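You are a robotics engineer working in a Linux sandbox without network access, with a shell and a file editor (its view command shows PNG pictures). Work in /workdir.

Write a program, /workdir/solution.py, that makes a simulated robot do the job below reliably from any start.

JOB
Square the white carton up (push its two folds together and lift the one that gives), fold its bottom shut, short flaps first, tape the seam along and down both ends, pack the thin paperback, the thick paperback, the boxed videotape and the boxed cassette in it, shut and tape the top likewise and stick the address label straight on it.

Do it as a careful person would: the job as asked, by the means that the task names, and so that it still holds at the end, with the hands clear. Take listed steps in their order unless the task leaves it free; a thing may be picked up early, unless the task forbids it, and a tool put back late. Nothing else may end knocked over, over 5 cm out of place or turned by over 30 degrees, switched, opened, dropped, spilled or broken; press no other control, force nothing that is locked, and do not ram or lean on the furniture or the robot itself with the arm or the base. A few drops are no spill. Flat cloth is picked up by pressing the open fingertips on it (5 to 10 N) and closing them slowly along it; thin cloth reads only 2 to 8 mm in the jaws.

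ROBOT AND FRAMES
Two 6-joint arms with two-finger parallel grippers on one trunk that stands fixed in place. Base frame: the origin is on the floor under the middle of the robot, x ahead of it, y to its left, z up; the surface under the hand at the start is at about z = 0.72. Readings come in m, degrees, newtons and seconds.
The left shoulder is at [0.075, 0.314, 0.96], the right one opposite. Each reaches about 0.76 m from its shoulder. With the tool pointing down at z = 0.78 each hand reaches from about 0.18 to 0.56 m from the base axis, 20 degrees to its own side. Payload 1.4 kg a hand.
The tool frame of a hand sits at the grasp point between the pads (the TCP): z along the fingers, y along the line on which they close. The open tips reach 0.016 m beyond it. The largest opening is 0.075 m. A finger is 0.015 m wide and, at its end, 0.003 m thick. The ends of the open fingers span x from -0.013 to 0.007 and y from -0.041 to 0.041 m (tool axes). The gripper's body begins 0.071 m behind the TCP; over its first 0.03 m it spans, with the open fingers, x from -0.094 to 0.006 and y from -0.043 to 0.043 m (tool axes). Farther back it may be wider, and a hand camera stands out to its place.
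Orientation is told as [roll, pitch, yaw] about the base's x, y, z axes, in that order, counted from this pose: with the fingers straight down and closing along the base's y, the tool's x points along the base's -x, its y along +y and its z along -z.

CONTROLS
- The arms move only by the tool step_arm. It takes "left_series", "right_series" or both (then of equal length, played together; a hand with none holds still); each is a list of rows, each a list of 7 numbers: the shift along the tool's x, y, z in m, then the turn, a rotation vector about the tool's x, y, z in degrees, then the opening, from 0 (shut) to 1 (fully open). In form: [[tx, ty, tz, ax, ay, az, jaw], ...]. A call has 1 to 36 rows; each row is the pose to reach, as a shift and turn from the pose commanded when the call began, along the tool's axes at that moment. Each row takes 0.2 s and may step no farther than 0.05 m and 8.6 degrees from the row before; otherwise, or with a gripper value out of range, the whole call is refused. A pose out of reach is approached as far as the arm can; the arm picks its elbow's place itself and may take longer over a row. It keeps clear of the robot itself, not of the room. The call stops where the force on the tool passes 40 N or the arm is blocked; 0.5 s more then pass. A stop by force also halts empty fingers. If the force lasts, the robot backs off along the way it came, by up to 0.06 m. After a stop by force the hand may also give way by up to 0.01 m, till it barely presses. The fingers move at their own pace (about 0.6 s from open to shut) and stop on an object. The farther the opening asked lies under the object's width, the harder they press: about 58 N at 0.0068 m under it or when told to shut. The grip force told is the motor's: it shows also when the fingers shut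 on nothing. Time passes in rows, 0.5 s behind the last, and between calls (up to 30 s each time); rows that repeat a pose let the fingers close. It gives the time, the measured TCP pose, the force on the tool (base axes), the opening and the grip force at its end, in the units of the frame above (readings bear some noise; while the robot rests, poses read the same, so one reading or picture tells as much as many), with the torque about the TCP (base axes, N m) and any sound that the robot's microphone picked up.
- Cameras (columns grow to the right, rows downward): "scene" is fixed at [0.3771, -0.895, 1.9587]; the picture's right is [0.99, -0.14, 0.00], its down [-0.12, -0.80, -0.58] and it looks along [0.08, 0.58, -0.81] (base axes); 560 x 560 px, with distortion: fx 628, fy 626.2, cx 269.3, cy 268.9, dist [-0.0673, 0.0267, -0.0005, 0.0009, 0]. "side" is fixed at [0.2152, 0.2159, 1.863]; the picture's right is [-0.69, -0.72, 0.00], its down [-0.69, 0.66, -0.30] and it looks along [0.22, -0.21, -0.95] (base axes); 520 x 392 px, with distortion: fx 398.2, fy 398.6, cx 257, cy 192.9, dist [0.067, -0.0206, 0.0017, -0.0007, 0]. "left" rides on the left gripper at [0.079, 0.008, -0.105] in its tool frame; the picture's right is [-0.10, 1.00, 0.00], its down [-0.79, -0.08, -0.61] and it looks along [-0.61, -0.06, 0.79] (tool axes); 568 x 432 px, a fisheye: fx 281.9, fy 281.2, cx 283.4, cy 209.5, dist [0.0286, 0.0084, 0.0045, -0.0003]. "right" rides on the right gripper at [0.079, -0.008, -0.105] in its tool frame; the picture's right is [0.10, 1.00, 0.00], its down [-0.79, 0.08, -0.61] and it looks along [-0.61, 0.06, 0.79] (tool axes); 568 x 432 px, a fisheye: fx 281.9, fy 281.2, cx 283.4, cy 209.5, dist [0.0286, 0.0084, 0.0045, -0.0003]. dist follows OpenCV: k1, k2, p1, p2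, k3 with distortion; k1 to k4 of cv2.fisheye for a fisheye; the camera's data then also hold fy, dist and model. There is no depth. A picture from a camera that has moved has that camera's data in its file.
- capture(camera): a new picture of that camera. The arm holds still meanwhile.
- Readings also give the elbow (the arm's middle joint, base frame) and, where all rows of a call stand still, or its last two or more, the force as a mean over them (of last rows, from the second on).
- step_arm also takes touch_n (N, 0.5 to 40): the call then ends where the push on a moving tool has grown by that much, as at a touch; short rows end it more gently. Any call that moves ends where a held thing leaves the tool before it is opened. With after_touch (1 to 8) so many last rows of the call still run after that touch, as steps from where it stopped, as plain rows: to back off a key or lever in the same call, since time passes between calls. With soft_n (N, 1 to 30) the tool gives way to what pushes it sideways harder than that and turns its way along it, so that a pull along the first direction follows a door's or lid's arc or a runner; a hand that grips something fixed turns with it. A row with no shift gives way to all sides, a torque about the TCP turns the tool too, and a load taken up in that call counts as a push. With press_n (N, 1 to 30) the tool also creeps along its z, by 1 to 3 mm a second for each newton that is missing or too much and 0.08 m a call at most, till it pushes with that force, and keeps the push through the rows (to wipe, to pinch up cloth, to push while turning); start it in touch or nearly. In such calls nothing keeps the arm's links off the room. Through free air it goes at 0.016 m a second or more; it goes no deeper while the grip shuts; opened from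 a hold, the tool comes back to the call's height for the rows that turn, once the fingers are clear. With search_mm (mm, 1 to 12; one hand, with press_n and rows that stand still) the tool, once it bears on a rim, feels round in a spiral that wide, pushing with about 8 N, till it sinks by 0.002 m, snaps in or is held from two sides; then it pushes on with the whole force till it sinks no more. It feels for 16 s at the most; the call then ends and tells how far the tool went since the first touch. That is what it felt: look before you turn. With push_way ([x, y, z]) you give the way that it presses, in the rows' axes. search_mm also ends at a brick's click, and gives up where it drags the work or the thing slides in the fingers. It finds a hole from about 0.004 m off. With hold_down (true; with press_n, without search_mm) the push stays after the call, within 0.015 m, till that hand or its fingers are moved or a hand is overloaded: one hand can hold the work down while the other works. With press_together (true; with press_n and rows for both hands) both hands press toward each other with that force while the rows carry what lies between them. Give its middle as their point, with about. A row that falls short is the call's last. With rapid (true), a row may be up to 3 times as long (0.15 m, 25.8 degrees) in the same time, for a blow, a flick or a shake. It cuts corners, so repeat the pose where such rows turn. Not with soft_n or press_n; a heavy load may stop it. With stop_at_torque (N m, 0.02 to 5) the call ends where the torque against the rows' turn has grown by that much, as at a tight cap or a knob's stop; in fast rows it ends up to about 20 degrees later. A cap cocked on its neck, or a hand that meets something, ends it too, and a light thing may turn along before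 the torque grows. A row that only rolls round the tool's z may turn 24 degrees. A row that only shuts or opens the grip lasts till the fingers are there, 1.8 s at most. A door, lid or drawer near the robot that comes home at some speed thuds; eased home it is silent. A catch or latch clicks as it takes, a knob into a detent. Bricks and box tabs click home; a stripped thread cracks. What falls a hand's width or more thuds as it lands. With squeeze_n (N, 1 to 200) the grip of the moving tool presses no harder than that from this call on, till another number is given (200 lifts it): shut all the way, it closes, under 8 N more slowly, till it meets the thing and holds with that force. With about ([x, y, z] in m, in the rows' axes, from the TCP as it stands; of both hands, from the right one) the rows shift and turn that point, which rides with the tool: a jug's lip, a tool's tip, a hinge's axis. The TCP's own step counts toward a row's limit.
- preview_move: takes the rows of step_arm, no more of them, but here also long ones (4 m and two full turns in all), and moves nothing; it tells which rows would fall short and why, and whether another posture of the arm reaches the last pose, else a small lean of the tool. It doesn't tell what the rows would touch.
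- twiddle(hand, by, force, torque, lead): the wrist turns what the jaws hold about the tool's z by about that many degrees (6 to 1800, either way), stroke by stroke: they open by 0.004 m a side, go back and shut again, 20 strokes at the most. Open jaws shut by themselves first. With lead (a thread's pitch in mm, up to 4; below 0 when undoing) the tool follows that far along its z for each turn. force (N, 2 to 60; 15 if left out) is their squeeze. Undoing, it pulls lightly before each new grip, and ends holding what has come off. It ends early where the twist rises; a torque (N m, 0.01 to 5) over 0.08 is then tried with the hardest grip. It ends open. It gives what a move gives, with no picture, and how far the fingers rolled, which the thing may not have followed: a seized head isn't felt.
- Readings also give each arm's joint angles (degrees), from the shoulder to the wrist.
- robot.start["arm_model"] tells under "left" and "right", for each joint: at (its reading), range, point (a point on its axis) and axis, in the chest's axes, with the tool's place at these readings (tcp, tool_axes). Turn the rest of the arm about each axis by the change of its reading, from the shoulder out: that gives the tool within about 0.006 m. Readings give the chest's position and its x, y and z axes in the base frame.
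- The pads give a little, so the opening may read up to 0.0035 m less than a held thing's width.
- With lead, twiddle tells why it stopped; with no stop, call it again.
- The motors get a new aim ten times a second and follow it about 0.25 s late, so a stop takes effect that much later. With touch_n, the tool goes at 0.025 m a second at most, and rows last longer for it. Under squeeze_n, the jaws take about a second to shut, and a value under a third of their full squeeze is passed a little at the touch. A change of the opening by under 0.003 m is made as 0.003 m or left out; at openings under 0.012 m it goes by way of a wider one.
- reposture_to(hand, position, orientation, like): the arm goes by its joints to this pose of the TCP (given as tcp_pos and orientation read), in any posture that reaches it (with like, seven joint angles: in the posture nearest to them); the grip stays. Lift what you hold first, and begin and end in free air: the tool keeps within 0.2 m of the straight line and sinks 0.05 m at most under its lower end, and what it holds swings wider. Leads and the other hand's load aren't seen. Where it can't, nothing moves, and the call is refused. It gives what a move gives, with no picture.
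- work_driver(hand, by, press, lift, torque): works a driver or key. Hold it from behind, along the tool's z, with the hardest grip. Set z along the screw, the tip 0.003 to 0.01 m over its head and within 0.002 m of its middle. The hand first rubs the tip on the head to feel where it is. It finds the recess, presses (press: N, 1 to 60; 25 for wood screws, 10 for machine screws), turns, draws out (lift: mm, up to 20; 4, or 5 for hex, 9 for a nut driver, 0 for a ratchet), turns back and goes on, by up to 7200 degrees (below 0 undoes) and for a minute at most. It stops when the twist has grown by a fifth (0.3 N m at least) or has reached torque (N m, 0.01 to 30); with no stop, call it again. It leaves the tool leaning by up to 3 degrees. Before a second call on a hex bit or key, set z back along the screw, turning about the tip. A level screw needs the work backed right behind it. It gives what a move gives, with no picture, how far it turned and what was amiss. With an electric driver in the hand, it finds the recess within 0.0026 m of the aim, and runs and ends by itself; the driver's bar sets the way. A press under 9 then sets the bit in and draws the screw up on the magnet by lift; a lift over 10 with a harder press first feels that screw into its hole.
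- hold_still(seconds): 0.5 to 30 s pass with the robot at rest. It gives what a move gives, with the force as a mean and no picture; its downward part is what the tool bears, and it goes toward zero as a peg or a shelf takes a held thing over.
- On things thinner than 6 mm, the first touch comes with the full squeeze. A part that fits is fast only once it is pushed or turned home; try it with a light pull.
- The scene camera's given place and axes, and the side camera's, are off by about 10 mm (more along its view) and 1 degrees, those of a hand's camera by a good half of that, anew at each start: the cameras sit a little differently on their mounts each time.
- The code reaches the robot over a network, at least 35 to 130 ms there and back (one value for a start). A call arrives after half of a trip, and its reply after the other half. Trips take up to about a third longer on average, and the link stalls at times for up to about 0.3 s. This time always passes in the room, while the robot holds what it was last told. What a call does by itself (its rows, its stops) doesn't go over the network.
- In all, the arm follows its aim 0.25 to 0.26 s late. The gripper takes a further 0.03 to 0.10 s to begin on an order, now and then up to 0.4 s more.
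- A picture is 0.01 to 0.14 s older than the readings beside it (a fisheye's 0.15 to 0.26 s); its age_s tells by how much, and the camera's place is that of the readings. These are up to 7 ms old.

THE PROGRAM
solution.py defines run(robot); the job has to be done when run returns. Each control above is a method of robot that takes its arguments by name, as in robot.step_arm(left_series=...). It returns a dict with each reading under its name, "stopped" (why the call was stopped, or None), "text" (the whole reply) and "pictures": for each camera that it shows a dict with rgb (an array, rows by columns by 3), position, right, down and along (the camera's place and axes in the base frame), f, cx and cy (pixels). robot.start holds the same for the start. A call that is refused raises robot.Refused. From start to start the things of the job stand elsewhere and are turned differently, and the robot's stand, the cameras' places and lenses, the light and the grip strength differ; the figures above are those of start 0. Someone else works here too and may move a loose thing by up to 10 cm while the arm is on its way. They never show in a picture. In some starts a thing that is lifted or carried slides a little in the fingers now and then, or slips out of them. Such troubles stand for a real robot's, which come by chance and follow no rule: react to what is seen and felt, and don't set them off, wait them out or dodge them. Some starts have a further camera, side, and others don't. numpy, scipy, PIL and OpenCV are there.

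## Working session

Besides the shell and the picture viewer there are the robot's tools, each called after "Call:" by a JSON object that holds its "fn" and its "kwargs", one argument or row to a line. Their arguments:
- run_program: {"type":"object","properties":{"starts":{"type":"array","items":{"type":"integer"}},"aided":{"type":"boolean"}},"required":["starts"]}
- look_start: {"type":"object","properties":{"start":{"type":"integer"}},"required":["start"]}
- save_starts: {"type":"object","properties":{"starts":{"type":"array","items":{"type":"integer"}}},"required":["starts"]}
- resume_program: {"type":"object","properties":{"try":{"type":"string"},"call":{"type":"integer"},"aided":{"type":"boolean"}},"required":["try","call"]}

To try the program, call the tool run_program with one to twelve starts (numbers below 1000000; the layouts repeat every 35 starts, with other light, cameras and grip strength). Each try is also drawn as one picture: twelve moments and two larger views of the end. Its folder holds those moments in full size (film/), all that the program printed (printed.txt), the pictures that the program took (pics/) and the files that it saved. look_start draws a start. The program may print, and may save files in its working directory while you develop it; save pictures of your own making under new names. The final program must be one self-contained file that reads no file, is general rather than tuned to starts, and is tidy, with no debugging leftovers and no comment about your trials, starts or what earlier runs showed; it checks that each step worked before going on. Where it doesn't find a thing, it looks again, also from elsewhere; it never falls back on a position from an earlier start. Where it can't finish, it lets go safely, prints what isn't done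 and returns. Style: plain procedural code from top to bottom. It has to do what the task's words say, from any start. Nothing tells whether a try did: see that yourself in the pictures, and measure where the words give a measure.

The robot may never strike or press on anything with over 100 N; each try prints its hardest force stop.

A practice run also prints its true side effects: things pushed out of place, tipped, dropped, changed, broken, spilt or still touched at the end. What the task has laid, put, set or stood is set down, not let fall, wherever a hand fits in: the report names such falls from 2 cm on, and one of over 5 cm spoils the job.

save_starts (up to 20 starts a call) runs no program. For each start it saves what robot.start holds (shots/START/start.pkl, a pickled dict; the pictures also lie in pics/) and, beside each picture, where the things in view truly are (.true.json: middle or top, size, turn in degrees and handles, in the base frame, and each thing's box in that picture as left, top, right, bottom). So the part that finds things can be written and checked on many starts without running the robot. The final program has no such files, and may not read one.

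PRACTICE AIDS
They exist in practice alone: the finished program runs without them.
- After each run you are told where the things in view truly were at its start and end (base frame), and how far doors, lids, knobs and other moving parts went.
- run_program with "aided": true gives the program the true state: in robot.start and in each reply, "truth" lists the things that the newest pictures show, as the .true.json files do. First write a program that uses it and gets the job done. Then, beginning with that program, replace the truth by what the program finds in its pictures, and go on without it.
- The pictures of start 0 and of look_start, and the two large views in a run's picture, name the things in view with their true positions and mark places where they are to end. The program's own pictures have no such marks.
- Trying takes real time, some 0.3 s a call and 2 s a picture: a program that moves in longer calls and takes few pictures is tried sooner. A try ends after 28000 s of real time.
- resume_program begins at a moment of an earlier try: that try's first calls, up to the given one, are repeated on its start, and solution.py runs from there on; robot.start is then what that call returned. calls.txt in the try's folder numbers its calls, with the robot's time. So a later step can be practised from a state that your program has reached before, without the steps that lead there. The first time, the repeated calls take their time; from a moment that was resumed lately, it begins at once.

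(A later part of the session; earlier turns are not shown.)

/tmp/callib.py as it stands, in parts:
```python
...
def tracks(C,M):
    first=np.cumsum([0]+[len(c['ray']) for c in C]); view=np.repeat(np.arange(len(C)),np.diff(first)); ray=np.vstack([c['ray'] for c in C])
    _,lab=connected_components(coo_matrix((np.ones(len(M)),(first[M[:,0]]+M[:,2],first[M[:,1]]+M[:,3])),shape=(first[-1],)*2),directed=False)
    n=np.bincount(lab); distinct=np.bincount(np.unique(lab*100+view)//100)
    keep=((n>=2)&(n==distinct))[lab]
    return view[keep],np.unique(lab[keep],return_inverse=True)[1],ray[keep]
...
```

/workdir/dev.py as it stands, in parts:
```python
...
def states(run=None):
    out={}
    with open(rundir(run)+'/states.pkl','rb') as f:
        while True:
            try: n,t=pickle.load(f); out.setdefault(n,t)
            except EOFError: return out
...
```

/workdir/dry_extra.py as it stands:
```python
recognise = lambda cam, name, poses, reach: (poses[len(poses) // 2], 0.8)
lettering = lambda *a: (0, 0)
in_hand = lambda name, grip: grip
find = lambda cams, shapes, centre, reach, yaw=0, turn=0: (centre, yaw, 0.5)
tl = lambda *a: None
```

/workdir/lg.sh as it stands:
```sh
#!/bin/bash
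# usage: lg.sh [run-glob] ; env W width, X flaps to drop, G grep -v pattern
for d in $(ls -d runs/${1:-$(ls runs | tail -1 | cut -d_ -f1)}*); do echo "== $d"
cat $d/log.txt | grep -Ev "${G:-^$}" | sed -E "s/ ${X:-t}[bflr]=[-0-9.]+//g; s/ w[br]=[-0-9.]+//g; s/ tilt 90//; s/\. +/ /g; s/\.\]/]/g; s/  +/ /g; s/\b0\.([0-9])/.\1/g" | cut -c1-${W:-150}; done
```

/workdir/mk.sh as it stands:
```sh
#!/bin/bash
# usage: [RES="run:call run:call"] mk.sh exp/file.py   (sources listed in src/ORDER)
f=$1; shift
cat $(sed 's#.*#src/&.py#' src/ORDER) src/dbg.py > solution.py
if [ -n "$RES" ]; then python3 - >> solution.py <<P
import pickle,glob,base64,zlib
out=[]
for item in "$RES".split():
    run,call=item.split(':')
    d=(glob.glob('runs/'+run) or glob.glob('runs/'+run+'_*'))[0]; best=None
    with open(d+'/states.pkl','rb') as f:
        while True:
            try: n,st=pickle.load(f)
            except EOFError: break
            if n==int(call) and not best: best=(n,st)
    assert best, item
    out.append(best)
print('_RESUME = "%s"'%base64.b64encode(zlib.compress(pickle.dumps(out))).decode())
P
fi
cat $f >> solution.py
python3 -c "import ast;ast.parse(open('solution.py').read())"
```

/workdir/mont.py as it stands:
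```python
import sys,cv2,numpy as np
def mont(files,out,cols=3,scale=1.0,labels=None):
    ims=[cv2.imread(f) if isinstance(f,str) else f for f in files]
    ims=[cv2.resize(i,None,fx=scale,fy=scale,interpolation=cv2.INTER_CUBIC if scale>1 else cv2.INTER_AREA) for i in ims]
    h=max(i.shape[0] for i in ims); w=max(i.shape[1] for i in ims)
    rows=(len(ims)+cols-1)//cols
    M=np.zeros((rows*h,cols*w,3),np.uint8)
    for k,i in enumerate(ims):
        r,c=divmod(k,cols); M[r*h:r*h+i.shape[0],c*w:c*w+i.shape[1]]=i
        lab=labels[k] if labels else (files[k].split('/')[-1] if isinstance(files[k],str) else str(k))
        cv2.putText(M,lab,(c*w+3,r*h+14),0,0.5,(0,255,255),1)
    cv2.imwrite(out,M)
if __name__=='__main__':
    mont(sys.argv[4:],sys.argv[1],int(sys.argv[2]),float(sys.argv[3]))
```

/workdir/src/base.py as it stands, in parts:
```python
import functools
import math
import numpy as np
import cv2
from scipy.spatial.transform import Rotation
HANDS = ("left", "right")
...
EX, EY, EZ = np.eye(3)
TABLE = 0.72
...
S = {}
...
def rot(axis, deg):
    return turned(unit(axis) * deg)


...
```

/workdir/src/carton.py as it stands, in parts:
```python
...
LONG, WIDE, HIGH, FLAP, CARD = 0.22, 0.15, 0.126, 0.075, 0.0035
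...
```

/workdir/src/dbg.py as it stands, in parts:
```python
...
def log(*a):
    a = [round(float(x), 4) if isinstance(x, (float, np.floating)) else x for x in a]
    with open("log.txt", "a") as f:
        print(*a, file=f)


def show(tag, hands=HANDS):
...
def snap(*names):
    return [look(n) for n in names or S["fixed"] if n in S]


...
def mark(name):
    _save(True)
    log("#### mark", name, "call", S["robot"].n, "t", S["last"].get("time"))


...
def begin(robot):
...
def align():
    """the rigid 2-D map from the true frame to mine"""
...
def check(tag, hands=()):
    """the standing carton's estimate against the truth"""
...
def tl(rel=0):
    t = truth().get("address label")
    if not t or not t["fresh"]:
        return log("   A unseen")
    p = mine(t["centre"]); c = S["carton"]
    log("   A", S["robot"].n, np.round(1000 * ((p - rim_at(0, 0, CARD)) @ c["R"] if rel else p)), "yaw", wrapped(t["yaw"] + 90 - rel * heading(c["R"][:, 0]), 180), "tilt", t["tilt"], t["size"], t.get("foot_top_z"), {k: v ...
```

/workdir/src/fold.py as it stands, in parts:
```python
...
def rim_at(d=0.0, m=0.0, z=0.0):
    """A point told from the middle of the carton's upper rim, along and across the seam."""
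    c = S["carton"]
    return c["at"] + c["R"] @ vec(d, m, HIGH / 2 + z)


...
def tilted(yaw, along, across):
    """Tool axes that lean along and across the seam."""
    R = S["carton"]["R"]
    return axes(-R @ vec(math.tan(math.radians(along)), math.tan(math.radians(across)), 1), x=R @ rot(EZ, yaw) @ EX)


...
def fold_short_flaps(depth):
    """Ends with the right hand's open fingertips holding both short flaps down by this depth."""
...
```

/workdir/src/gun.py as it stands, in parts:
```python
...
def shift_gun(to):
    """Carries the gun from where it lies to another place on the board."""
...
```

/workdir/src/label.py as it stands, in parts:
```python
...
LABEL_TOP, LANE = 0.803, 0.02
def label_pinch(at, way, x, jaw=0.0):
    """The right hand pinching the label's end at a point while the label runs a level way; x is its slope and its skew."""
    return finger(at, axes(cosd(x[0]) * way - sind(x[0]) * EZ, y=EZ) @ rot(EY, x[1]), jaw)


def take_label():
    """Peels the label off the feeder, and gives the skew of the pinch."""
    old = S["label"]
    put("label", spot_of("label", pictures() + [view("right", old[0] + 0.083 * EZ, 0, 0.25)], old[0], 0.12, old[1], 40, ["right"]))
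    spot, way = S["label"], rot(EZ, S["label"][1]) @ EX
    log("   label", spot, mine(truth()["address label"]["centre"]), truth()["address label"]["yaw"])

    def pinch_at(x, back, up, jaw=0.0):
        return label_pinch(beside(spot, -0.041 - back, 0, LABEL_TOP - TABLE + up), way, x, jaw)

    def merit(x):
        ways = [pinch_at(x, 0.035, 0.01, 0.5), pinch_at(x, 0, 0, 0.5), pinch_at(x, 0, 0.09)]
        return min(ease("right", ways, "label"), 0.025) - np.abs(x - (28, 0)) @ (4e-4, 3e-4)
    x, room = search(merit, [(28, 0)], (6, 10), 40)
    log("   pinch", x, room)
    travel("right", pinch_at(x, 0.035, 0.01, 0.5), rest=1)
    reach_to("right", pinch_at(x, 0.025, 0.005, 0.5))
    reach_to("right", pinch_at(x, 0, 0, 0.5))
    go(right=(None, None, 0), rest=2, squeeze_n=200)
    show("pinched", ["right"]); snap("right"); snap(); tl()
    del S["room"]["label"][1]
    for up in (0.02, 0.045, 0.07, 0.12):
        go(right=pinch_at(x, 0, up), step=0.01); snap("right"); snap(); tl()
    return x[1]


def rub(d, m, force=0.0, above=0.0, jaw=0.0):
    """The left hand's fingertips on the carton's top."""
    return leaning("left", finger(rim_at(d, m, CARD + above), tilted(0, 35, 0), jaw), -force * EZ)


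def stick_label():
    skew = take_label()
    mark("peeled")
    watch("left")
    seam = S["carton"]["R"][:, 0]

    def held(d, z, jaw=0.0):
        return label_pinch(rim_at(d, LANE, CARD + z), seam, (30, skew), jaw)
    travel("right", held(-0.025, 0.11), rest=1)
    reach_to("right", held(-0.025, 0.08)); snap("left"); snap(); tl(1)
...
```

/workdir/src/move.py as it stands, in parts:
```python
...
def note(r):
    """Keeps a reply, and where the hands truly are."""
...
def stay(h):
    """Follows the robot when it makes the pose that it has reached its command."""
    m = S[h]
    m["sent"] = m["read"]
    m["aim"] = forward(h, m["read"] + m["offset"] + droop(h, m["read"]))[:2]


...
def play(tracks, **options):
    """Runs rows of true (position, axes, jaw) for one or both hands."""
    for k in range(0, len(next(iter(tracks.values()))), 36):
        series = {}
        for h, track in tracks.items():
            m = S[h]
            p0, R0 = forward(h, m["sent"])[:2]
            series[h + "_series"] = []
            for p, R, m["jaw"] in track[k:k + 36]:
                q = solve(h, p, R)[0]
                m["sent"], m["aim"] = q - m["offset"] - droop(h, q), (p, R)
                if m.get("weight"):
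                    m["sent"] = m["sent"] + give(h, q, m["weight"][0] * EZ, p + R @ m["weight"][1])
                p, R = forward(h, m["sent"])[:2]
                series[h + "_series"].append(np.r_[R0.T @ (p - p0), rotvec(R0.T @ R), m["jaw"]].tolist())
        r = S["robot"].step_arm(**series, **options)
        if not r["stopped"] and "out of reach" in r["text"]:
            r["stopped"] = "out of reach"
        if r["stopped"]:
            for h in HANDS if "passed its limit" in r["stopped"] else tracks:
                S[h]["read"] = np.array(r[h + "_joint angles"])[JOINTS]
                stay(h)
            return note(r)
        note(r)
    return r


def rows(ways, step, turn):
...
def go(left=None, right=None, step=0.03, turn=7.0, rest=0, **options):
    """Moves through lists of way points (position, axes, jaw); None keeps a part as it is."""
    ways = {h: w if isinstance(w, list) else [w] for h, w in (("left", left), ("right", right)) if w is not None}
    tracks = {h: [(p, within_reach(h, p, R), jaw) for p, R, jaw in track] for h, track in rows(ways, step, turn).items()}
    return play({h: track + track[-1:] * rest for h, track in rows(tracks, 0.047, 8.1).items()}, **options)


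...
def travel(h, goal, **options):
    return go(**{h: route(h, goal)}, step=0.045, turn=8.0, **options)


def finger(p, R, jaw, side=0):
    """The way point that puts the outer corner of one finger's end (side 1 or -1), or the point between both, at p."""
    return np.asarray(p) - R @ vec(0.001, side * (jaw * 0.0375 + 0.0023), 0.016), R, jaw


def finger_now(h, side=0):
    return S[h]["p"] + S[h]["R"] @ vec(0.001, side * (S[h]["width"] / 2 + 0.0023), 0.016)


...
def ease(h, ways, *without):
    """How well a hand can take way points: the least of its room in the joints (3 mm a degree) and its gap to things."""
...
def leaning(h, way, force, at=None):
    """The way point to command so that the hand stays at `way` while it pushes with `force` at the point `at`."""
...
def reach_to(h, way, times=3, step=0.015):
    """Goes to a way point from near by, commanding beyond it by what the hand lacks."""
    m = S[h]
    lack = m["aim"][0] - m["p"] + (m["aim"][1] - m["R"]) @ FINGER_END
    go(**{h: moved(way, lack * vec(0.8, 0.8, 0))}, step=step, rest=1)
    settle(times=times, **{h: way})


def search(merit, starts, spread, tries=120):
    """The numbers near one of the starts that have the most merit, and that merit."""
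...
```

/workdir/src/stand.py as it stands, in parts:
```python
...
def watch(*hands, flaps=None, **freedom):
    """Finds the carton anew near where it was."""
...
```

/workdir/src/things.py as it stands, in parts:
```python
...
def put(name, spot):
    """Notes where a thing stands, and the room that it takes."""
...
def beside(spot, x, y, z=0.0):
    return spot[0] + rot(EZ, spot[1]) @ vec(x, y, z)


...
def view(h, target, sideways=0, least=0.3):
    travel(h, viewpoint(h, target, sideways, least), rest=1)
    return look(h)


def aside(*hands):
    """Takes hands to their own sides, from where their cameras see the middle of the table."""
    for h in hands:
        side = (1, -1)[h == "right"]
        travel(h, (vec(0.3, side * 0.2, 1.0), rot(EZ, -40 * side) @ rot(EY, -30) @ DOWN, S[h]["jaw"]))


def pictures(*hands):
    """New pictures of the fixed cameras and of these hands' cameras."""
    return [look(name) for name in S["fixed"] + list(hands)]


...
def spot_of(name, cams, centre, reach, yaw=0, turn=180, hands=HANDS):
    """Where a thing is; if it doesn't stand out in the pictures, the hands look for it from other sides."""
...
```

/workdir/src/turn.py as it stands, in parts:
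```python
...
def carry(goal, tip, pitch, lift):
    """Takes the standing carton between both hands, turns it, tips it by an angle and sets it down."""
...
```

View /workdir/v/a.png

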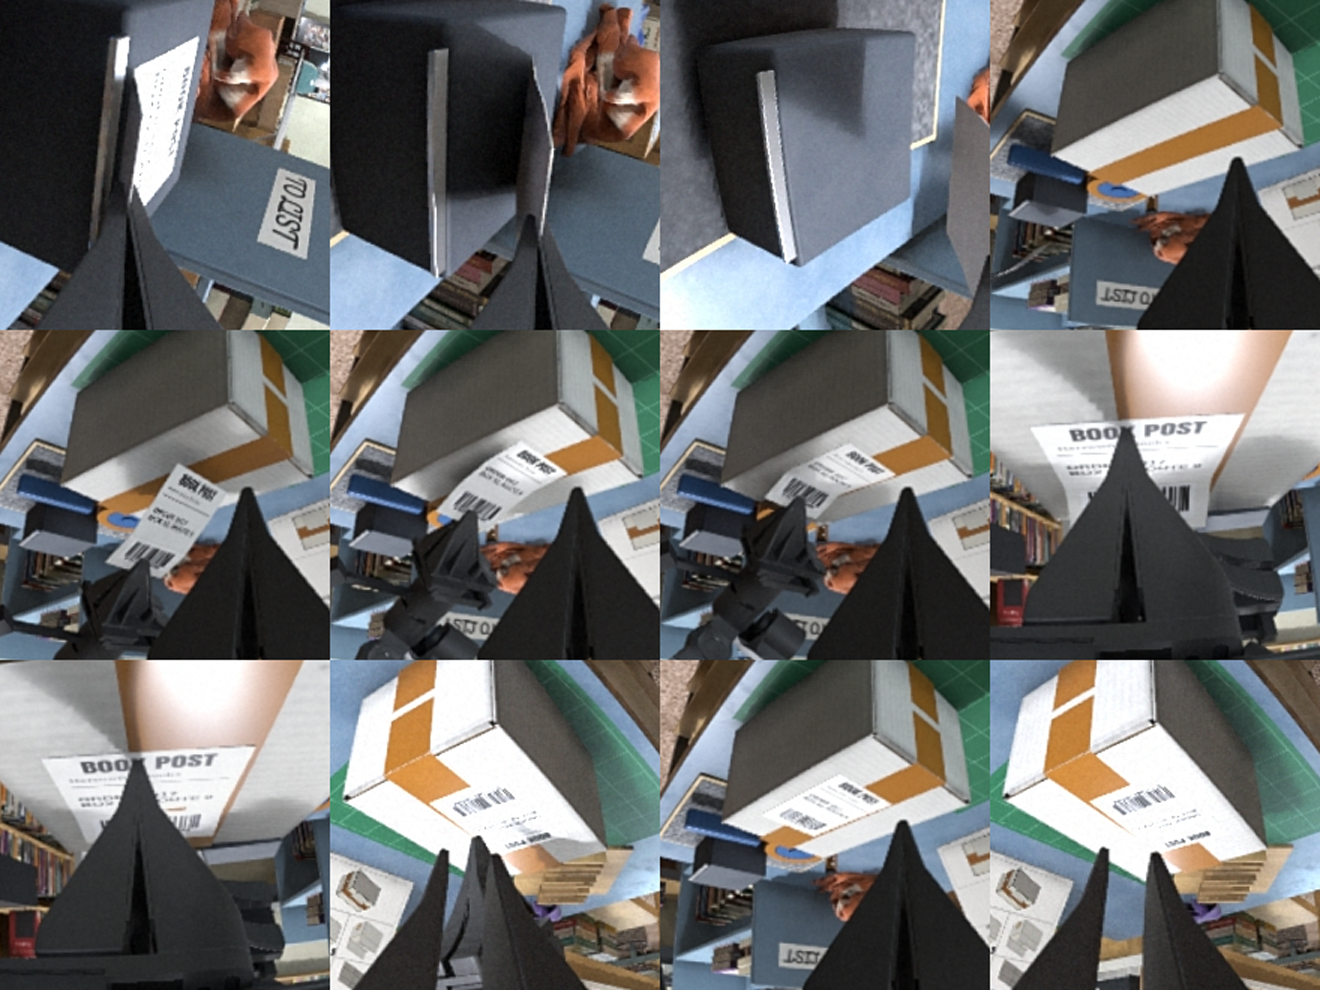

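```bash
cd /workdir && cat > exp/t1.py <<'E'


def run(robot):
    robot = begin(robot)
    def see(tag):
        snap("side"); log(tag, end=" ") if 0 else log(tag); tl(1); log("       tip", np.round(1000 * (finger_now("left") - rim_at(0, 0, CARD)) @ S["carton"]["R"]), np.round(S["left"]["force"] @ S["carton"]["R"]))
    travel("left", rub(0.01, LANE, 0, 0.03))
    go(left=[rub(0.01, LANE), rub(0.01, LANE, 5)], step=0.01, rest=2); see("pressed")
    go(left=[rub(-0.02, LANE, 5)], step=0.01, rest=2); see("-d")
    go(left=[rub(-0.05, LANE, 5)], step=0.01, rest=2); see("-d")
    go(left=[rub(0.0, LANE, 5)], step=0.01, rest=2); see("+d")
    go(left=[rub(0.0, LANE + 0.025, 5)], step=0.01, rest=2); see("+m")
    go(left=[rub(0.0, LANE - 0.025, 5)], step=0.01, rest=2); see("-m")
    go(left=[rub(0.07, LANE, 5)], step=0.01, rest=2); see("off the end")
    go(left=[rub(0.0, LANE, 5)], step=0.01, rest=2); see("back on")
    go(left=[rub(0.0, LANE), rub(0, LANE, 0, 0.04)], step=0.01, rest=2); see("up")
    snap("right")
E
RES="083_start9:677" ./mk.sh exp/t1.py && python3 dry.py
```

```text
dry 0: calls 10 pictures 10 sim 960s cpu 0s done ['found', 'square', 'stood', 'short', 'long', 'gun', 'taped', 'laid', 'turned', 'packed', 'short2', 'long2', 'held2', 'gun2', 'taped2']
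```

Call:
{"fn": "resume_program", "kwargs": {
  "try": "083_start9",
  "call": 677,
  "aided": true
}}

```text
start 9: the program ran to its end; ended at 962 s after 20 calls; force stops 0; side effects: none; picture: runs/084_start9/film.png
truly, at the start (base frame, m): white carton middle [0.495, 0.045, 0.722], turned -90.0 degrees; thin paperback middle [0.639, 0.417, 0.782], turned -132.0 degrees; white carton inside top [0.437, 0.045, 0.798], turned -90.0 degrees; thick paperback middle [0.601, 0.375, 0.783], turned -132.0 degrees; boxed videotape middle [0.561, 0.331, 0.78], turned -132.0 degrees; boxed cassette middle [0.525, 0.292, 0.763], turned -132.0 degrees; address label middle [0.445, -0.448, 0.803], turned -90.0 degrees; white carton back bottom flap middle [0.393, -0.105, 0.731], turned to 0.0 degrees (shut 90.0, open 0.0); white carton front bottom flap middle [0.393, 0.045, 0.722], turned to 0.0 degrees (shut 90.0, open 0.0); white carton left bottom flap middle [0.397, 0.08, 0.728], turned to 0.0 degrees (shut 90.0, open 0.0); white carton back wall middle [0.494, -0.105, 0.731], turned to 178.0 degrees (shut 90.0, open 0.0); white carton left wall middle [0.495, 0.08, 0.728], turned to 2.0 degrees (shut 90.0, open 0.0); white carton back top flap middle [0.596, -0.105, 0.731], turned to 0.0 degrees (shut 90.0, open 0.0); white carton front top flap middle [0.596, 0.045, 0.722], turned to 0.0 degrees (shut 90.0, open 0.0); white carton left top flap middle [0.592, 0.08, 0.728], turned to 0.0 degrees (shut 90.0, open 0.0); blue tape gun middle [0.508, -0.306, 0.757], turned 2.0 degrees
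truly, at the end (base frame, m): white carton middle [0.513, -0.059, 0.785], turned -97.0 degrees; address label middle [0.418, -0.053, 0.85], turned -8.0 degrees; white carton left top flap middle [0.446, 0.023, 0.844], turned to 89.7 degrees (shut 90.0, open 0.0); white carton back top flap middle [0.398, -0.045, 0.848], turned to 89.9 degrees (shut 90.0, open 0.0); white carton front top flap middle [0.475, -0.054, 0.848], turned to 90.1 degrees (shut 90.0, open 0.0); white carton right top flap middle [0.427, -0.123, 0.844], turned to 89.7 degrees (shut 90.0, open 0.0); white carton left wall middle [0.451, 0.061, 0.785], turned to 89.9 degrees (shut 90.0, open 0.0); white carton back wall middle [0.36, -0.04, 0.785], turned to 90.1 degrees (shut 90.0, open 0.0); white carton right wall middle [0.422, -0.161, 0.785], turned to 89.9 degrees (shut 90.0, open 0.0); blue tape gun middle [0.503, -0.306, 0.757], turned 3.0 degrees; label feeder middle [0.471, -0.448, 0.765], turned -90.0 degrees; taping board middle [0.51, -0.38, 0.724], turned -90.0 degrees; order rack middle [0.584, 0.352, 0.735], turned -131.0 degrees
truly, parts that move: white carton back bottom flap turns from 90 (shut) to 0 (open) degrees: 0 at the start, 0 to 0 on the way, 0 at the end; white carton front bottom flap turns from 90 (shut) to 0 (open) degrees: 0 at the start, 0 to 0 on the way, 0 at the end; white carton left bottom flap turns from 90 (shut) to 0 (open) degrees: 0 at the start, 0 to 0 on the way, 0 at the end; white carton back wall turns from 90 (shut) to 0 (open) degrees: 178 at the start, 90.1 to 178 on the way, 90.1 at the end; white carton left wall turns from 90 (shut) to 0 (open) degrees: 2 at the start, 2 to 89.9 on the way, 89.9 at the end; white carton back top flap turns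 from 90 (shut) to 0 (open) degrees: 0 at the start, 0 to 90.1 on the way, 89.9 at the end; white carton front top flap turns from 90 (shut) to 0 (open) degrees: 0 at the start, 0 to 90.3 on the way, 90.1 at the end; white carton left top flap turns from 90 (shut) to 0 (open) degrees: 0 at the start, 0 to 90 on the way, 89.7 at the end
```

```bash
cd /workdir && W=220 ./lg.sh | paste - - -; grep -n "heard" runs/083*/log.txt
```

```text
== runs/084_start9	pressed	 A 680 [-16 19 -2] yaw -.018 tilt 0 [.076, .114, .0] [.85, .851] {}
 tip [18 22 1] [ 1 -1 3]	-d	 A 682 [-17 19 -2] yaw -.018 tilt 0 [.076, .114, .0] [.85, .851] {}
 tip [-2 22 -0] [6 6 5]	-d	 A 684 [-19 19 -2] yaw -.018 tilt 0 [.076, .114, .0] [.85, .851] {}
 tip [-31 20 -0] [6 6 6]	+d	 A 686 [-19 19 -2] yaw -.018 tilt 0 [.076, .114, .0] [.85, .851] {}
 tip [-0 18 0] [-4 -5 1]	+m	 A 688 [-19 19 -2] yaw -.018 tilt 0 [.076, .114, .0] [.85, .851] {}
 tip [ 4 35 1] [-1 -6 2]	-m	 A 690 [-19 18 -2] yaw -.018 tilt 0 [.076, .114, .0] [.85, .851] {}
 tip [9 3 0] [1 8 2]	off the end	 A 692 [-18 19 -2] yaw -.018 tilt 0 [.076, .114, .0] [.85, .851] {}
 tip [72 19 0] [-2 -7 1]	back on	 A 694 [-34 18 -2] yaw 1.982 tilt 0 [.076, .114, .0] [.85, .851] {}
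 tip [20 25 -1] [7 6 5]	up	 A 696 [-34 18 -2] yaw 1.982 tilt 0 [.076, .114, .0] [.85, .851] {}
 tip [ 7 17 40] [-1 0 -3]		
```

```bash
cd /workdir && grep -rh "left the tool\|left hand)" runs/07[0-9]*/log.txt | head -3; python3 - <<'E'
exec(open('dev.py').read())
print(states('074')[254]['last']['stopped'])
E
cat src/square.py src/calib.py
```

```text
   !! call 254 step_arm stopped in row 3 (left hand): the held thing left the tool; the commanded pose is now the measured one
stopped in row 3 (left hand): the held thing left the tool; the commanded pose is now the measured one


# ---------------------------------------------------------------- squaring the carton up

FOLD = 0.187
BITE_LEAN = 25
BITES = [(0.0034, 0.0084), (0.0026, 0.0074), (0.004, 0.0094), (0.0034, 0.0084)]


def fold_axes(yaw, lean, pitch):
    return rot(EZ, yaw + 90) @ rot(EX, lean) @ rot(EY, -pitch) @ DOWN


def fold_ways(at, yaw, pitches, heights=BITES[0]):
    """Each hand leans one fingertip on the table beside its fold, which puts the other at the height of the crease."""
    d, floor, ways = rot(EZ, yaw) @ EX, vec(at[0], at[1], TABLE), []
    for side, lean, pitch, height in zip((-1, 1), (20, BITE_LEAN), pitches, heights):
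        across = height / sind(lean)
        ways.append(finger(floor + side * (FOLD + 0.006 + across * cosd(lean)) * d, fold_axes(yaw, side * lean, pitch),
                           (across - 0.0046) / 0.075, -side))
    return ways


def flat_rim(at, yaw):
    corners = np.c_[oblong(0, 0, 0.374, 0.276), np.full(4, TABLE + 0.004)] @ rot(EZ, yaw).T + vec(at[0], at[1], 0)
    return np.vstack([line(a, b, 9, 0)[1:] for a, b in zip(corners, np.roll(corners, 1, 0))])


def room_to_square(at, yaw):
    """How much room there is to square the carton up at a place, and the best pitch for each hand."""
    d, floor = rot(EZ, yaw) @ EX, vec(at[0], at[1], TABLE)
    least = min(gap(flat_rim(at, yaw), obstacles("table", "carton")) + 0.008, at[0] - FOLD * abs(d[0]) - 0.07 * abs(d[1]) - S["edge"])
    pitches = []
    for k, h in enumerate(HANDS):
        options = []
        for pitch in (0, 8, 16):
            later = (finger(floor - 0.045 * d, fold_axes(yaw, -34, pitch), 0, -1),
                     finger(floor + 0.17 * d + 0.15 * EZ, fold_axes(yaw, BITE_LEAN, pitch), 0.2, 1))[k]
            options.append((min(ease(h, [fold_ways(at, yaw, (pitch, pitch))[k], later], "table", "carton"), 0.02) - pitch * 2e-4, pitch))
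            if options[-1][0] > 0.0165:
                break
        least = min(least, max(options)[0])
        pitches.append(max(options)[1])
    return least, pitches


def flat_spot():
    return S["carton"]["at"] * vec(1, 1, 0) + TABLE * EZ, heading(S["carton"]["R"][:, 0])


def place_to_square():
    """The roomiest place near by to which the flat carton can slide."""
    (at, yaw), things = flat_spot(), obstacles("table", "carton")
    now, clear = vec(at[0], at[1], yaw), min(gap(flat_rim(at, yaw), things), 0.005)

    def merit(x):
        graze = min(gap(flat_rim(y[:2], y[2]), things) for y in np.linspace(now, x, 8)[1:]) - clear
        return min(room_to_square(x[:2], x[2])[0], 0.014) + 1.5 * min(graze, 0) - 0.02 * np.linalg.norm(x[:2] - at[:2]) - 4e-5 * abs(x[2] - yaw)
    lane = (S["rack"][0][1] + S["board"][0][1]) / 2
    starts = [(x, lane + y, w) for x in (0.38, 0.43, 0.48) for y in (0, 0.025, 0.05) for w in range(-120, -59, 15)]
    x = search(merit, [now] + starts, (0.02, 0.02, 8), 200)[0]
    return vec(x[0], x[1], TABLE), x[2]


def flat_has_moved():
    if not has_moved("flat carton", flat_spot(), pictures(*HANDS)):
        return False
    find_flat(*flat_spot())
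    return True


def find_flat(at, yaw):
    aside(*HANDS)
    put_carton(lying(*spot_of("flat carton", pictures(*HANDS), at, 0.15, yaw, 60), 2))


def slide_flat(to):
    """Drags the flat carton toward a place with a fingertip of each hand pressed on it."""
    at, yaw = flat_spot()
    part = min(1.0, 55 / (abs(to[1] - yaw) + 1e-6))
    to, turn = at + part * (to[0] - at), part * (to[1] - yaw)
    paths = {}
    for h, side in zip(HANDS, (1, -1)):
        def ways(x):
            return [finger(at + t * (to - at) + rot(EZ, (t - 0.5) * turn) @ vec(x[0], side * x[1], 0.01),
                           rot(EZ, heading(at + side * 0.1 * EY - S[h]["shoulder"])) @ rot(EY, -x[2]) @ DOWN, 0.0) for t in np.linspace(0, 1, 5)]
        paths[h] = ways(max(((0, y, tilt) for tilt in (15, 25, 35) for y in (0.1, 0.085)),
                            key=lambda x: min(ease(h, ways(x), "table", "carton"), 0.02)))
        travel(h, moved(paths[h][0], 0.05 * EZ))
    if flat_has_moved():
        return
    drag = {h: 3 * (path[-1][0] - path[0][0]) / (np.linalg.norm(path[-1][0] - path[0][0]) + 0.003) - 4 * EZ for h, path in paths.items()}
    go(**{h: [moved(path[0], 0.01 * EZ), leaning(h, path[0], -4 * EZ)] for h, path in paths.items()}, step=0.015, rest=1)
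    goals = {h: finger_now(h) + path[-1][0] - path[0][0] for h, path in paths.items()}
    go(**{h: [leaning(h, way, drag[h]) for way in path[1:]] for h, path in paths.items()}, step=0.012, rest=1)
    for _ in range(2):
        lack = {h: (goals[h] - finger_now(h)) * vec(1, 1, 0) for h in HANDS}
        go(**{h: (S[h]["aim"][0] + np.clip(lack[h], -0.015, 0.015),) for h in HANDS}, step=0.008, rest=1)
    go(**{h: [(S[h]["p"], S[h]["R"]), (S[h]["p"] + 0.05 * EZ,)] for h in HANDS}, step=0.02)
    log("   slid to", to, yaw + turn)
    find_flat(to, yaw + turn)


def push_folds(at, yaw, pitches, heights):
    """Pushes the folds together and lifts the one that gives till the carton is past square; gives its middle if it opened."""
    d = rot(EZ, yaw) @ EX
    left, right = fold_ways(at, yaw, pitches, heights)
    go(left=[moved(left, 0.015 * EZ), leaning("left", left, -2 * EZ)], right=[moved(right, 0.015 * EZ), leaning("right", right, -3 * EZ)],
       step=0.012, rest=2)
    rising, staying = finger_now("right", 1), finger_now("left", -1)
    staying = (rising - 0.37 * d) * vec(1, 1, 0) + staying[2] * EZ

    def folds(shear, lift=0.002):
        shift = 0.14 * (1 - cosd(min(shear, 90))) * d
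        return staying + shift, rising + shift + WIDE * (cosd(shear) - 1) * d + (WIDE * (sind(shear) - sind(2)) + lift) * EZ

    def left_at(p, force, lean=20):
        return leaning("left", finger(p, fold_axes(yaw, -lean, pitches[0]), left[2], -1), force)

    def right_at(p, force, lean=BITE_LEAN):
        return leaning("right", finger(p, fold_axes(yaw, lean, pitches[1]), right[2], 1), force, p)

    def squeeze(*steps):
        pairs = [(folds(shear, lift), push, np.interp(shear, (25, 92), (20, 34))) for shear, push, lift in steps]
        go(left=[left_at(a, push * unit(c - a), lean) for (a, c), push, lean in pairs],
           right=[right_at(c, push * unit(a - c)) for (a, c), push, _ in pairs], step=0.02, turn=5)
    span = lambda: np.linalg.norm(finger_now("left", -1) - finger_now("right", 1))
    go(left=left_at(staying, 2 * d - 1.5 * EZ), step=0.008, rest=1)
    go(left=left_at(staying, 10 * d - 2 * EZ), right=right_at(rising, -8 * d - 3 * EZ), step=0.02, turn=5)
    squeeze(*[(2, push, 0.02) for push in (12, 14, 17, 20, 23)], (8, 25, 0.012), (15, 21, 0.005), (25, 14, 0.002), (40, 10, 0.002))
    tt("40"); log("   span", span())
    if not 0.325 < span() < 0.362:
        squeeze((20, 10, 0), (2, 8, 0), (2, 0, 0))
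        go(left=[moved(left, 0.01 * EZ), moved(left, 0.06 * EZ)], right=[moved(right, 0.01 * EZ), moved(right, 0.06 * EZ)])
        return None
    squeeze(*[(shear, 8, 0.002) for shear in (50, 60, 70, 80, 92)])
    a, c = folds(92)
    go(left=left_at(a, 0 * d, 34), right=right_at(c, -4 * d - 10 * EZ), step=0.01)
    go(left=[left_at(a - 0.03 * d + 0.02 * EZ, 0 * d, 30), left_at(a - 0.06 * d + 0.21 * EZ, 0 * d)])
    go(right=[right_at(folds(shear)[1], -4 * sind(shear) * d - 10 * EZ, 22 - (shear - 90) * 0.2) for shear in range(100, 141, 10)], step=0.02)
    note(S["robot"].hold_still(seconds=10))
    go(right=[right_at(folds(shear)[1], 0 * d, 12) for shear in range(135, 70, -10)], step=0.02)
    go(right=moved(S["right"]["aim"] + (None,), 0.02 * d + 0.06 * EZ))
    return staying + 0.25 * d


def square_up():
    slides = 0
    for heights in BITES:
        for _ in range(7):
            at, yaw = flat_spot()
            room, pitches = room_to_square(at, yaw)
            log("   room", room, at, yaw)
            if room < 0.008 - 0.002 * slides:
                to = place_to_square()
                if room_to_square(*to)[0] > room + 0.003:
                    slide_flat(to)
                    slides += 1
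                    continue
            mark("placed")
            for h, way in zip(HANDS, fold_ways(at, yaw, pitches, heights)):
                travel(h, moved(way, 0.05 * EZ))
            if not flat_has_moved():
                break
        centre = push_folds(*flat_spot(), pitches, heights)
        if centre is not None:
            aside(*HANDS)
            c = fit_carton(pictures(*HANDS), lying(centre, yaw, 88), shear=15)
            log("   fit", c["at"], heading(c["R"][:, 0]), c["shear"], c["seen"]); tt("after")
            if c["seen"] > 0.7 and abs(c["shear"] - 90) < 20:
                return put_carton(c)
        find_flat(at, yaw)
    raise Trouble("the carton is not squared up")


# ---------------------------------------------------------------- calibration

SURVEY = [(-21, 10, 85, 75, 70, -5), (-17, 13, 74, 75, 88, -79), (10, -2, 122, 27, 125, -71),
          (5, 15, 70, 80, 100, 80), (13, -30, 120, 73, 93, 69), (22, -15, 115, 52, 65, 5),
          (35, -8, 87, 78, 79, 77), (47, 7, 103, 64, 92, 35), (46, -1, 70, 76, 127, -87)]
BASE_PITCH = -0.6


def features(cam):
    """Lines of sight (camera axes) and descriptors of a picture's features."""
    grey = cv2.createCLAHE(2.0, (4, 4)).apply(cv2.cvtColor(cam["rgb"], cv2.COLOR_RGB2GRAY))
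    keys, found = cv2.SIFT_create(1500, contrastThreshold=0.02).detectAndCompute(grey, 255 - cam["hidden"])
    return rays(cam, np.array([k.pt for k in keys]) - 0.25), np.sqrt(found / found.sum(1, keepdims=True))


def matches(cams):
    """Features seen in two pictures: the pictures' numbers and the two lines of sight."""
    found, parts = [features(c) for c in cams], []
    for i, (a, about_a) in enumerate(found):
        for j, (b, about_b) in enumerate(found[:i]):
            unlike = np.maximum(1 - about_a @ about_b.T, 0)
            best, two = unlike.argmin(1), np.partition(unlike, 1, axis=1)
            sure = np.flatnonzero((two[:, 0] < 0.64 * two[:, 1]) & (unlike.argmin(0)[best] == np.arange(len(best))))
            parts.append((np.full(len(sure), i), np.full(len(sure), j), a[sure], b[best[sure]]))
    return [np.concatenate(part) for part in zip(*parts)]


def misses(at, R, i, j, a, b):
    """By how many pixels pairs of lines of sight miss each other."""
    a, b, t = np.einsum("nij,nj->ni", R[i], a), np.einsum("nij,nj->ni", R[j], b), at[j] - at[i]
    ta, tb = np.cross(t, a), np.cross(t, b)
    return 300 * (ta * b).sum(1) / np.sqrt((ta * ta + tb * tb).sum(1) + 1e-9)


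def robust_step(errors, x, prior, scale):
    """One step of least squares that discounts errors beyond scale and keeps x within about prior."""
    e = errors(x)
    J = np.array([errors(x + d) - e for d in np.diag(prior) * 1e-3]).T * 1e3
    dx = np.zeros(len(x))
    for _ in range(4):
        w = (1 + ((e + J @ dx) / scale) ** 2) ** -2.0 / scale ** 2
        dx = -np.linalg.solve((J.T * w) @ J + np.eye(len(x)), J.T @ (w * e) + x / prior)
    return x + dx * prior


def calibrate(cams):
    """Finds the joints' zero errors, the cameras' mounts and the arms' bases that make all pictures agree."""
    given = {}
    for c in cams:
        h = c["name"]
        p, R = forward(h, c["q"] - droop(h, c["q"]))[:2] if h in HANDS else (np.zeros(3), np.eye(3))
        given.setdefault(h, []).append(np.c_[R.T @ c["R"], R.T @ (c["at"] - p)])
    given = {name: np.median(mounts, 0) for name, mounts in given.items()}

    def mount(name, x):
        return given[name][:, 3] + x[:3], turned(x[3:]) @ square(given[name][:, :3])

    def poses(x):
        for h, z in zip(HANDS, x[:34].reshape(2, 17)):
            T = turned(vec(z[15], z[16] + BASE_PITCH, 0))
            S[h].update(offset=z[:6], mount=mount(h, z[6:12]), base=(S[h]["shoulder"] + z[12:15] - T @ S[h]["shoulder"], T))
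        for c, own in zip(cams, x[34:].reshape(-1, 6)):
            m = S[c["name"]]
            if c["name"] in HANDS:
                p, R = forward(c["name"], c["q"] + m["offset"])[:2]
                c["at"], c["R"] = p + R @ m["mount"][0] + own[:3], turned(own[3:]) @ R @ m["mount"][1]
            else:
                c["at"], c["R"] = m["mount"] = mount(c["name"], own)
        return np.array([c["at"] for c in cams]), np.array([c["R"] for c in cams])

    pairs = matches(cams)
    arm = [1, 0.7, 1, 2.5, 2.5, 2.5] + [0.005] * 3 + [0.5] * 3 + [0.006, 0.006, 0.004, 0.5, 0.5]
    prior = np.concatenate([arm, arm] + [np.repeat((0.0007, 0.08) if c["name"] in HANDS else (0.03, 2), 3) for c in cams])
    x = np.zeros(len(prior))
    for scale in (12, 8, 6, 4, 3, 2, 1.5, 1, 0.7, 0.5, 0.5):
        near = np.abs(misses(*poses(x), *pairs)) < 4 * scale + 2
        pairs = [part[near] for part in pairs]
        x = robust_step(lambda x: misses(*poses(x), *pairs), x, prior, scale)
    agree = np.abs(misses(*poses(x), *pairs)) < 0.7
    for h in HANDS:
        place(h)
        S[h]["aim"] = forward(h, S[h]["sent"] + S[h]["offset"] + droop(h, S[h]["sent"]))[:2]
    return agree.sum() > 800 and agree.mean() > 0.6


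def survey():
    """Pictures of the table from many postures of both arms."""
    cams = [look(name) for name in S["fixed"]]
    for pair in zip(SURVEY[::-1], SURVEY):
        go(**{h: [forward(h, q)[:2] + (1.0,) for q in np.linspace(solve(h, *S[h]["aim"])[0], to, 7)[1:]]
              for h, to in zip(HANDS, pair)}, step=0.045, turn=8, rest=1)
        cams += [look(h) for h in HANDS]
    return cams
```

```bash
cd /workdir && python3 - <<'E'
s=open('src/move.py').read()
s=s.replace('''                stay(h)
            return note(r)
        note(r)
    return r
''','''                stay(h)
            note(r)
            done = k + int(re.search(r"row (\\d+)|$", r["stopped"])[1] or 36)
            if "left the tool" in r["stopped"] and done < len(track) and not any(S[h].get("load") for h in tracks):
                return go(**{h: track[done:] for h, track in tracks.items()}, **options)
            return r
        note(r)
    return r
''')
open('src/move.py','w').write(s)
s=open('src/base.py').read()
s=s.replace("import math\n","import math\nimport re\n")
open('src/base.py','w').write(s)
s=open('src/label.py').read()
s=s[:s.index('def take_label')]+'''def take_label():
    """Peels the label off the feeder."""
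    old = S["label"]
    put("label", spot_of("label", pictures() + [view("right", old[0] + 0.083 * EZ)], old[0], 0.12, old[1], 40, ["right"]))
    spot, way = S["label"], rot(EZ, S["label"][1]) @ EX
    log("   label", spot); tl()

    def pinch_at(x, back, up, jaw=0.0):
        return label_pinch(beside(spot, -0.043 - back, 0, LABEL_TOP - TABLE + 0.004 + up), way, x, jaw)

    def merit(x):
        ways = [pinch_at(x, 0.035, 0.01, 0.5), pinch_at(x, 0, 0, 0.5), pinch_at(x, 0, 0.09)]
        return min(ease("right", ways, "label"), 0.022) - np.abs(x - (28, 0)) @ (4e-4, 3e-4)
    x, room = search(merit, [(28, 0)], (6, 10), 40)
    log("   pinch", x, room)
    travel("right", pinch_at(x, 0.035, 0.01, 0.5), rest=1)
    reach_to("right", pinch_at(x, 0.025, 0.005, 0.5))
    reach_to("right", pinch_at(x, 0, 0, 0.5))
    go(right=(None, None, 0), rest=2, squeeze_n=200)
    show("pinched", ["right"])
    del S["room"]["label"][1]
    go(right=[pinch_at(x, 0, 0.07), pinch_at(x, 0, 0.13)], step=0.01); snap("right"); snap(); tl()
    return x[1]


def rub(d, m, force=0.0, above=0.0, jaw=0.0):
    """The left hand's fingertips on the carton's top."""
    return leaning("left", finger(rim_at(d, m, CARD + above), tilted(0, 35, 0), jaw), -force * EZ)


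def stick_label():
    skew = take_label()
    mark("peeled")
    watch("left")
    seam = S["carton"]["R"][:, 0]

    def held(d, z, jaw=0.0):
        return label_pinch(rim_at(d, LANE, CARD + z), seam, (30, skew), jaw)
    travel("right", held(-0.025, 0.11), rest=1)
    for d, z in ((-0.025, 0.085), (-0.025, 0.05), (-0.035, 0.025), (-0.044, 0.006)):
        reach_to("right", held(d, z), 1)
    snap("left"); snap(); tl(1)
    travel("left", rub(0.03, LANE, 0, 0.03))
    go(left=[rub(0.03, LANE), rub(0.03, LANE, 5)], step=0.01, rest=2)
    go(right=[held(-0.044, 0.011, 0.17)] * 3 + [held(-0.08, 0.014, 0.17)], step=0.008)
    aside("right")
    go(left=[rub(0.03, LANE), rub(0.03, LANE, 0, 0.025)])
    for jaw in (0, 0.65):
        go(left=[rub(-0.06, LANE, 0, 0.025, jaw)], rest=1)
        go(left=[rub(-0.06, LANE, 0, 0, jaw), rub(-0.06, LANE, 6, 0, jaw), rub(0.065, LANE, 6, 0, jaw), rub(0.065, LANE, 0, 0.025, jaw)], step=0.01)
    aside("left")
    watch(*HANDS); check("labelled"); tl(1)
'''
open('src/label.py','w').write(s)
E
cat > exp/f1.py <<'E'


def top_short():
    aside("left")
    watch(*HANDS); check("packed")
    fold_short_flaps(0.012)


def run(robot):
    robot = begin(robot)
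    stages = [("found", find_things), ("square", square_up), ("stood", stand_up), ("short", lambda: fold_short_flaps(0.024)), ("long", crease_long_flaps), ("held", hold_shut), ("gun", fetch_gun), ("taped", tape_seam),
              ("laid", lay_down), ("turned", stand_up), ("packed", pack_all), ("short2", top_short), ("long2", crease_long_flaps), ("held2", hold_shut), ("gun2", fetch_gun), ("taped2", tape_seam),
              ("gun back", lambda: shift_gun(S["gun's place"])), ("facing", lambda: carry((0.41, -0.02, 86), 0, 40, 0.003)), ("label", stick_label)]
    done = S.setdefault("done", [])
    if "gun" in S and "frame" not in S:
        align()
    last = max([-1] + [k for k, (name, _) in enumerate(stages) if name in done])
    for name, stage in stages[last + 1:]:
        stage()
        done.append(name)
        if name == "found":
            align()
        mark(name)
E
RES="063_start9:85" ./mk.sh exp/f1.py && python3 dry.py; ./mk.sh exp/f1.py
```

```text
  File "/workdir/solution.py", line 932, in find_things
    if calibrate(cams):
       ~~~~~~~~~^^^^^^
  File "/workdir/solution.py", line 555, in calibrate
    given.setdefault(h, []).append(np.c_[R.T @ c["R"], R.T @ (c["at"] - p)])
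                                               ~^^^^^
KeyError: 'R'

dry 0: calls 9 pictures 20 sim 168s cpu 1s done []
```

```bash
cd /workdir && RES="067_start9:161" ./mk.sh exp/f1.py && python3 dry.py; ./mk.sh exp/f1.py
```

```text
  File "/workdir/solution.py", line 1678, in offer
    see_rack()
    ~~~~~~~~^^
  File "/workdir/solution.py", line 1608, in see_rack
    SHAPES["rack"] = [spine(name, ITEMS[name]["slot"]) for name in S["racked"]], 0.04 * len(S["racked"])
                                                                   ~^^^^^^^^^^
KeyError: 'racked'

   reach_to:418<take_gun:1372<shift_gun:1396<fetch_gun:1409 r room 38 gun -5
   take_gun:1373<shift_gun:1396<fetch_gun:1409 r room 42 gun -12
   lay_gun:1388<shift_gun:1402<fetch_gun:1409 r room 49 board -2
   reach_to:418<take_gun:1372<fetch_gun:1410 r room 6 gun -0
   take_gun:1373<fetch_gun:1410 r room 6 gun -12
   lay_gun:1388<tape_seam:1499 r room 6 board -2
dry 0: calls 54 pictures 33 sim 428s cpu 4s done ['found', 'square', 'stood', 'short', 'long', 'held', 'gun', 'taped', 'laid', 'turned']
```

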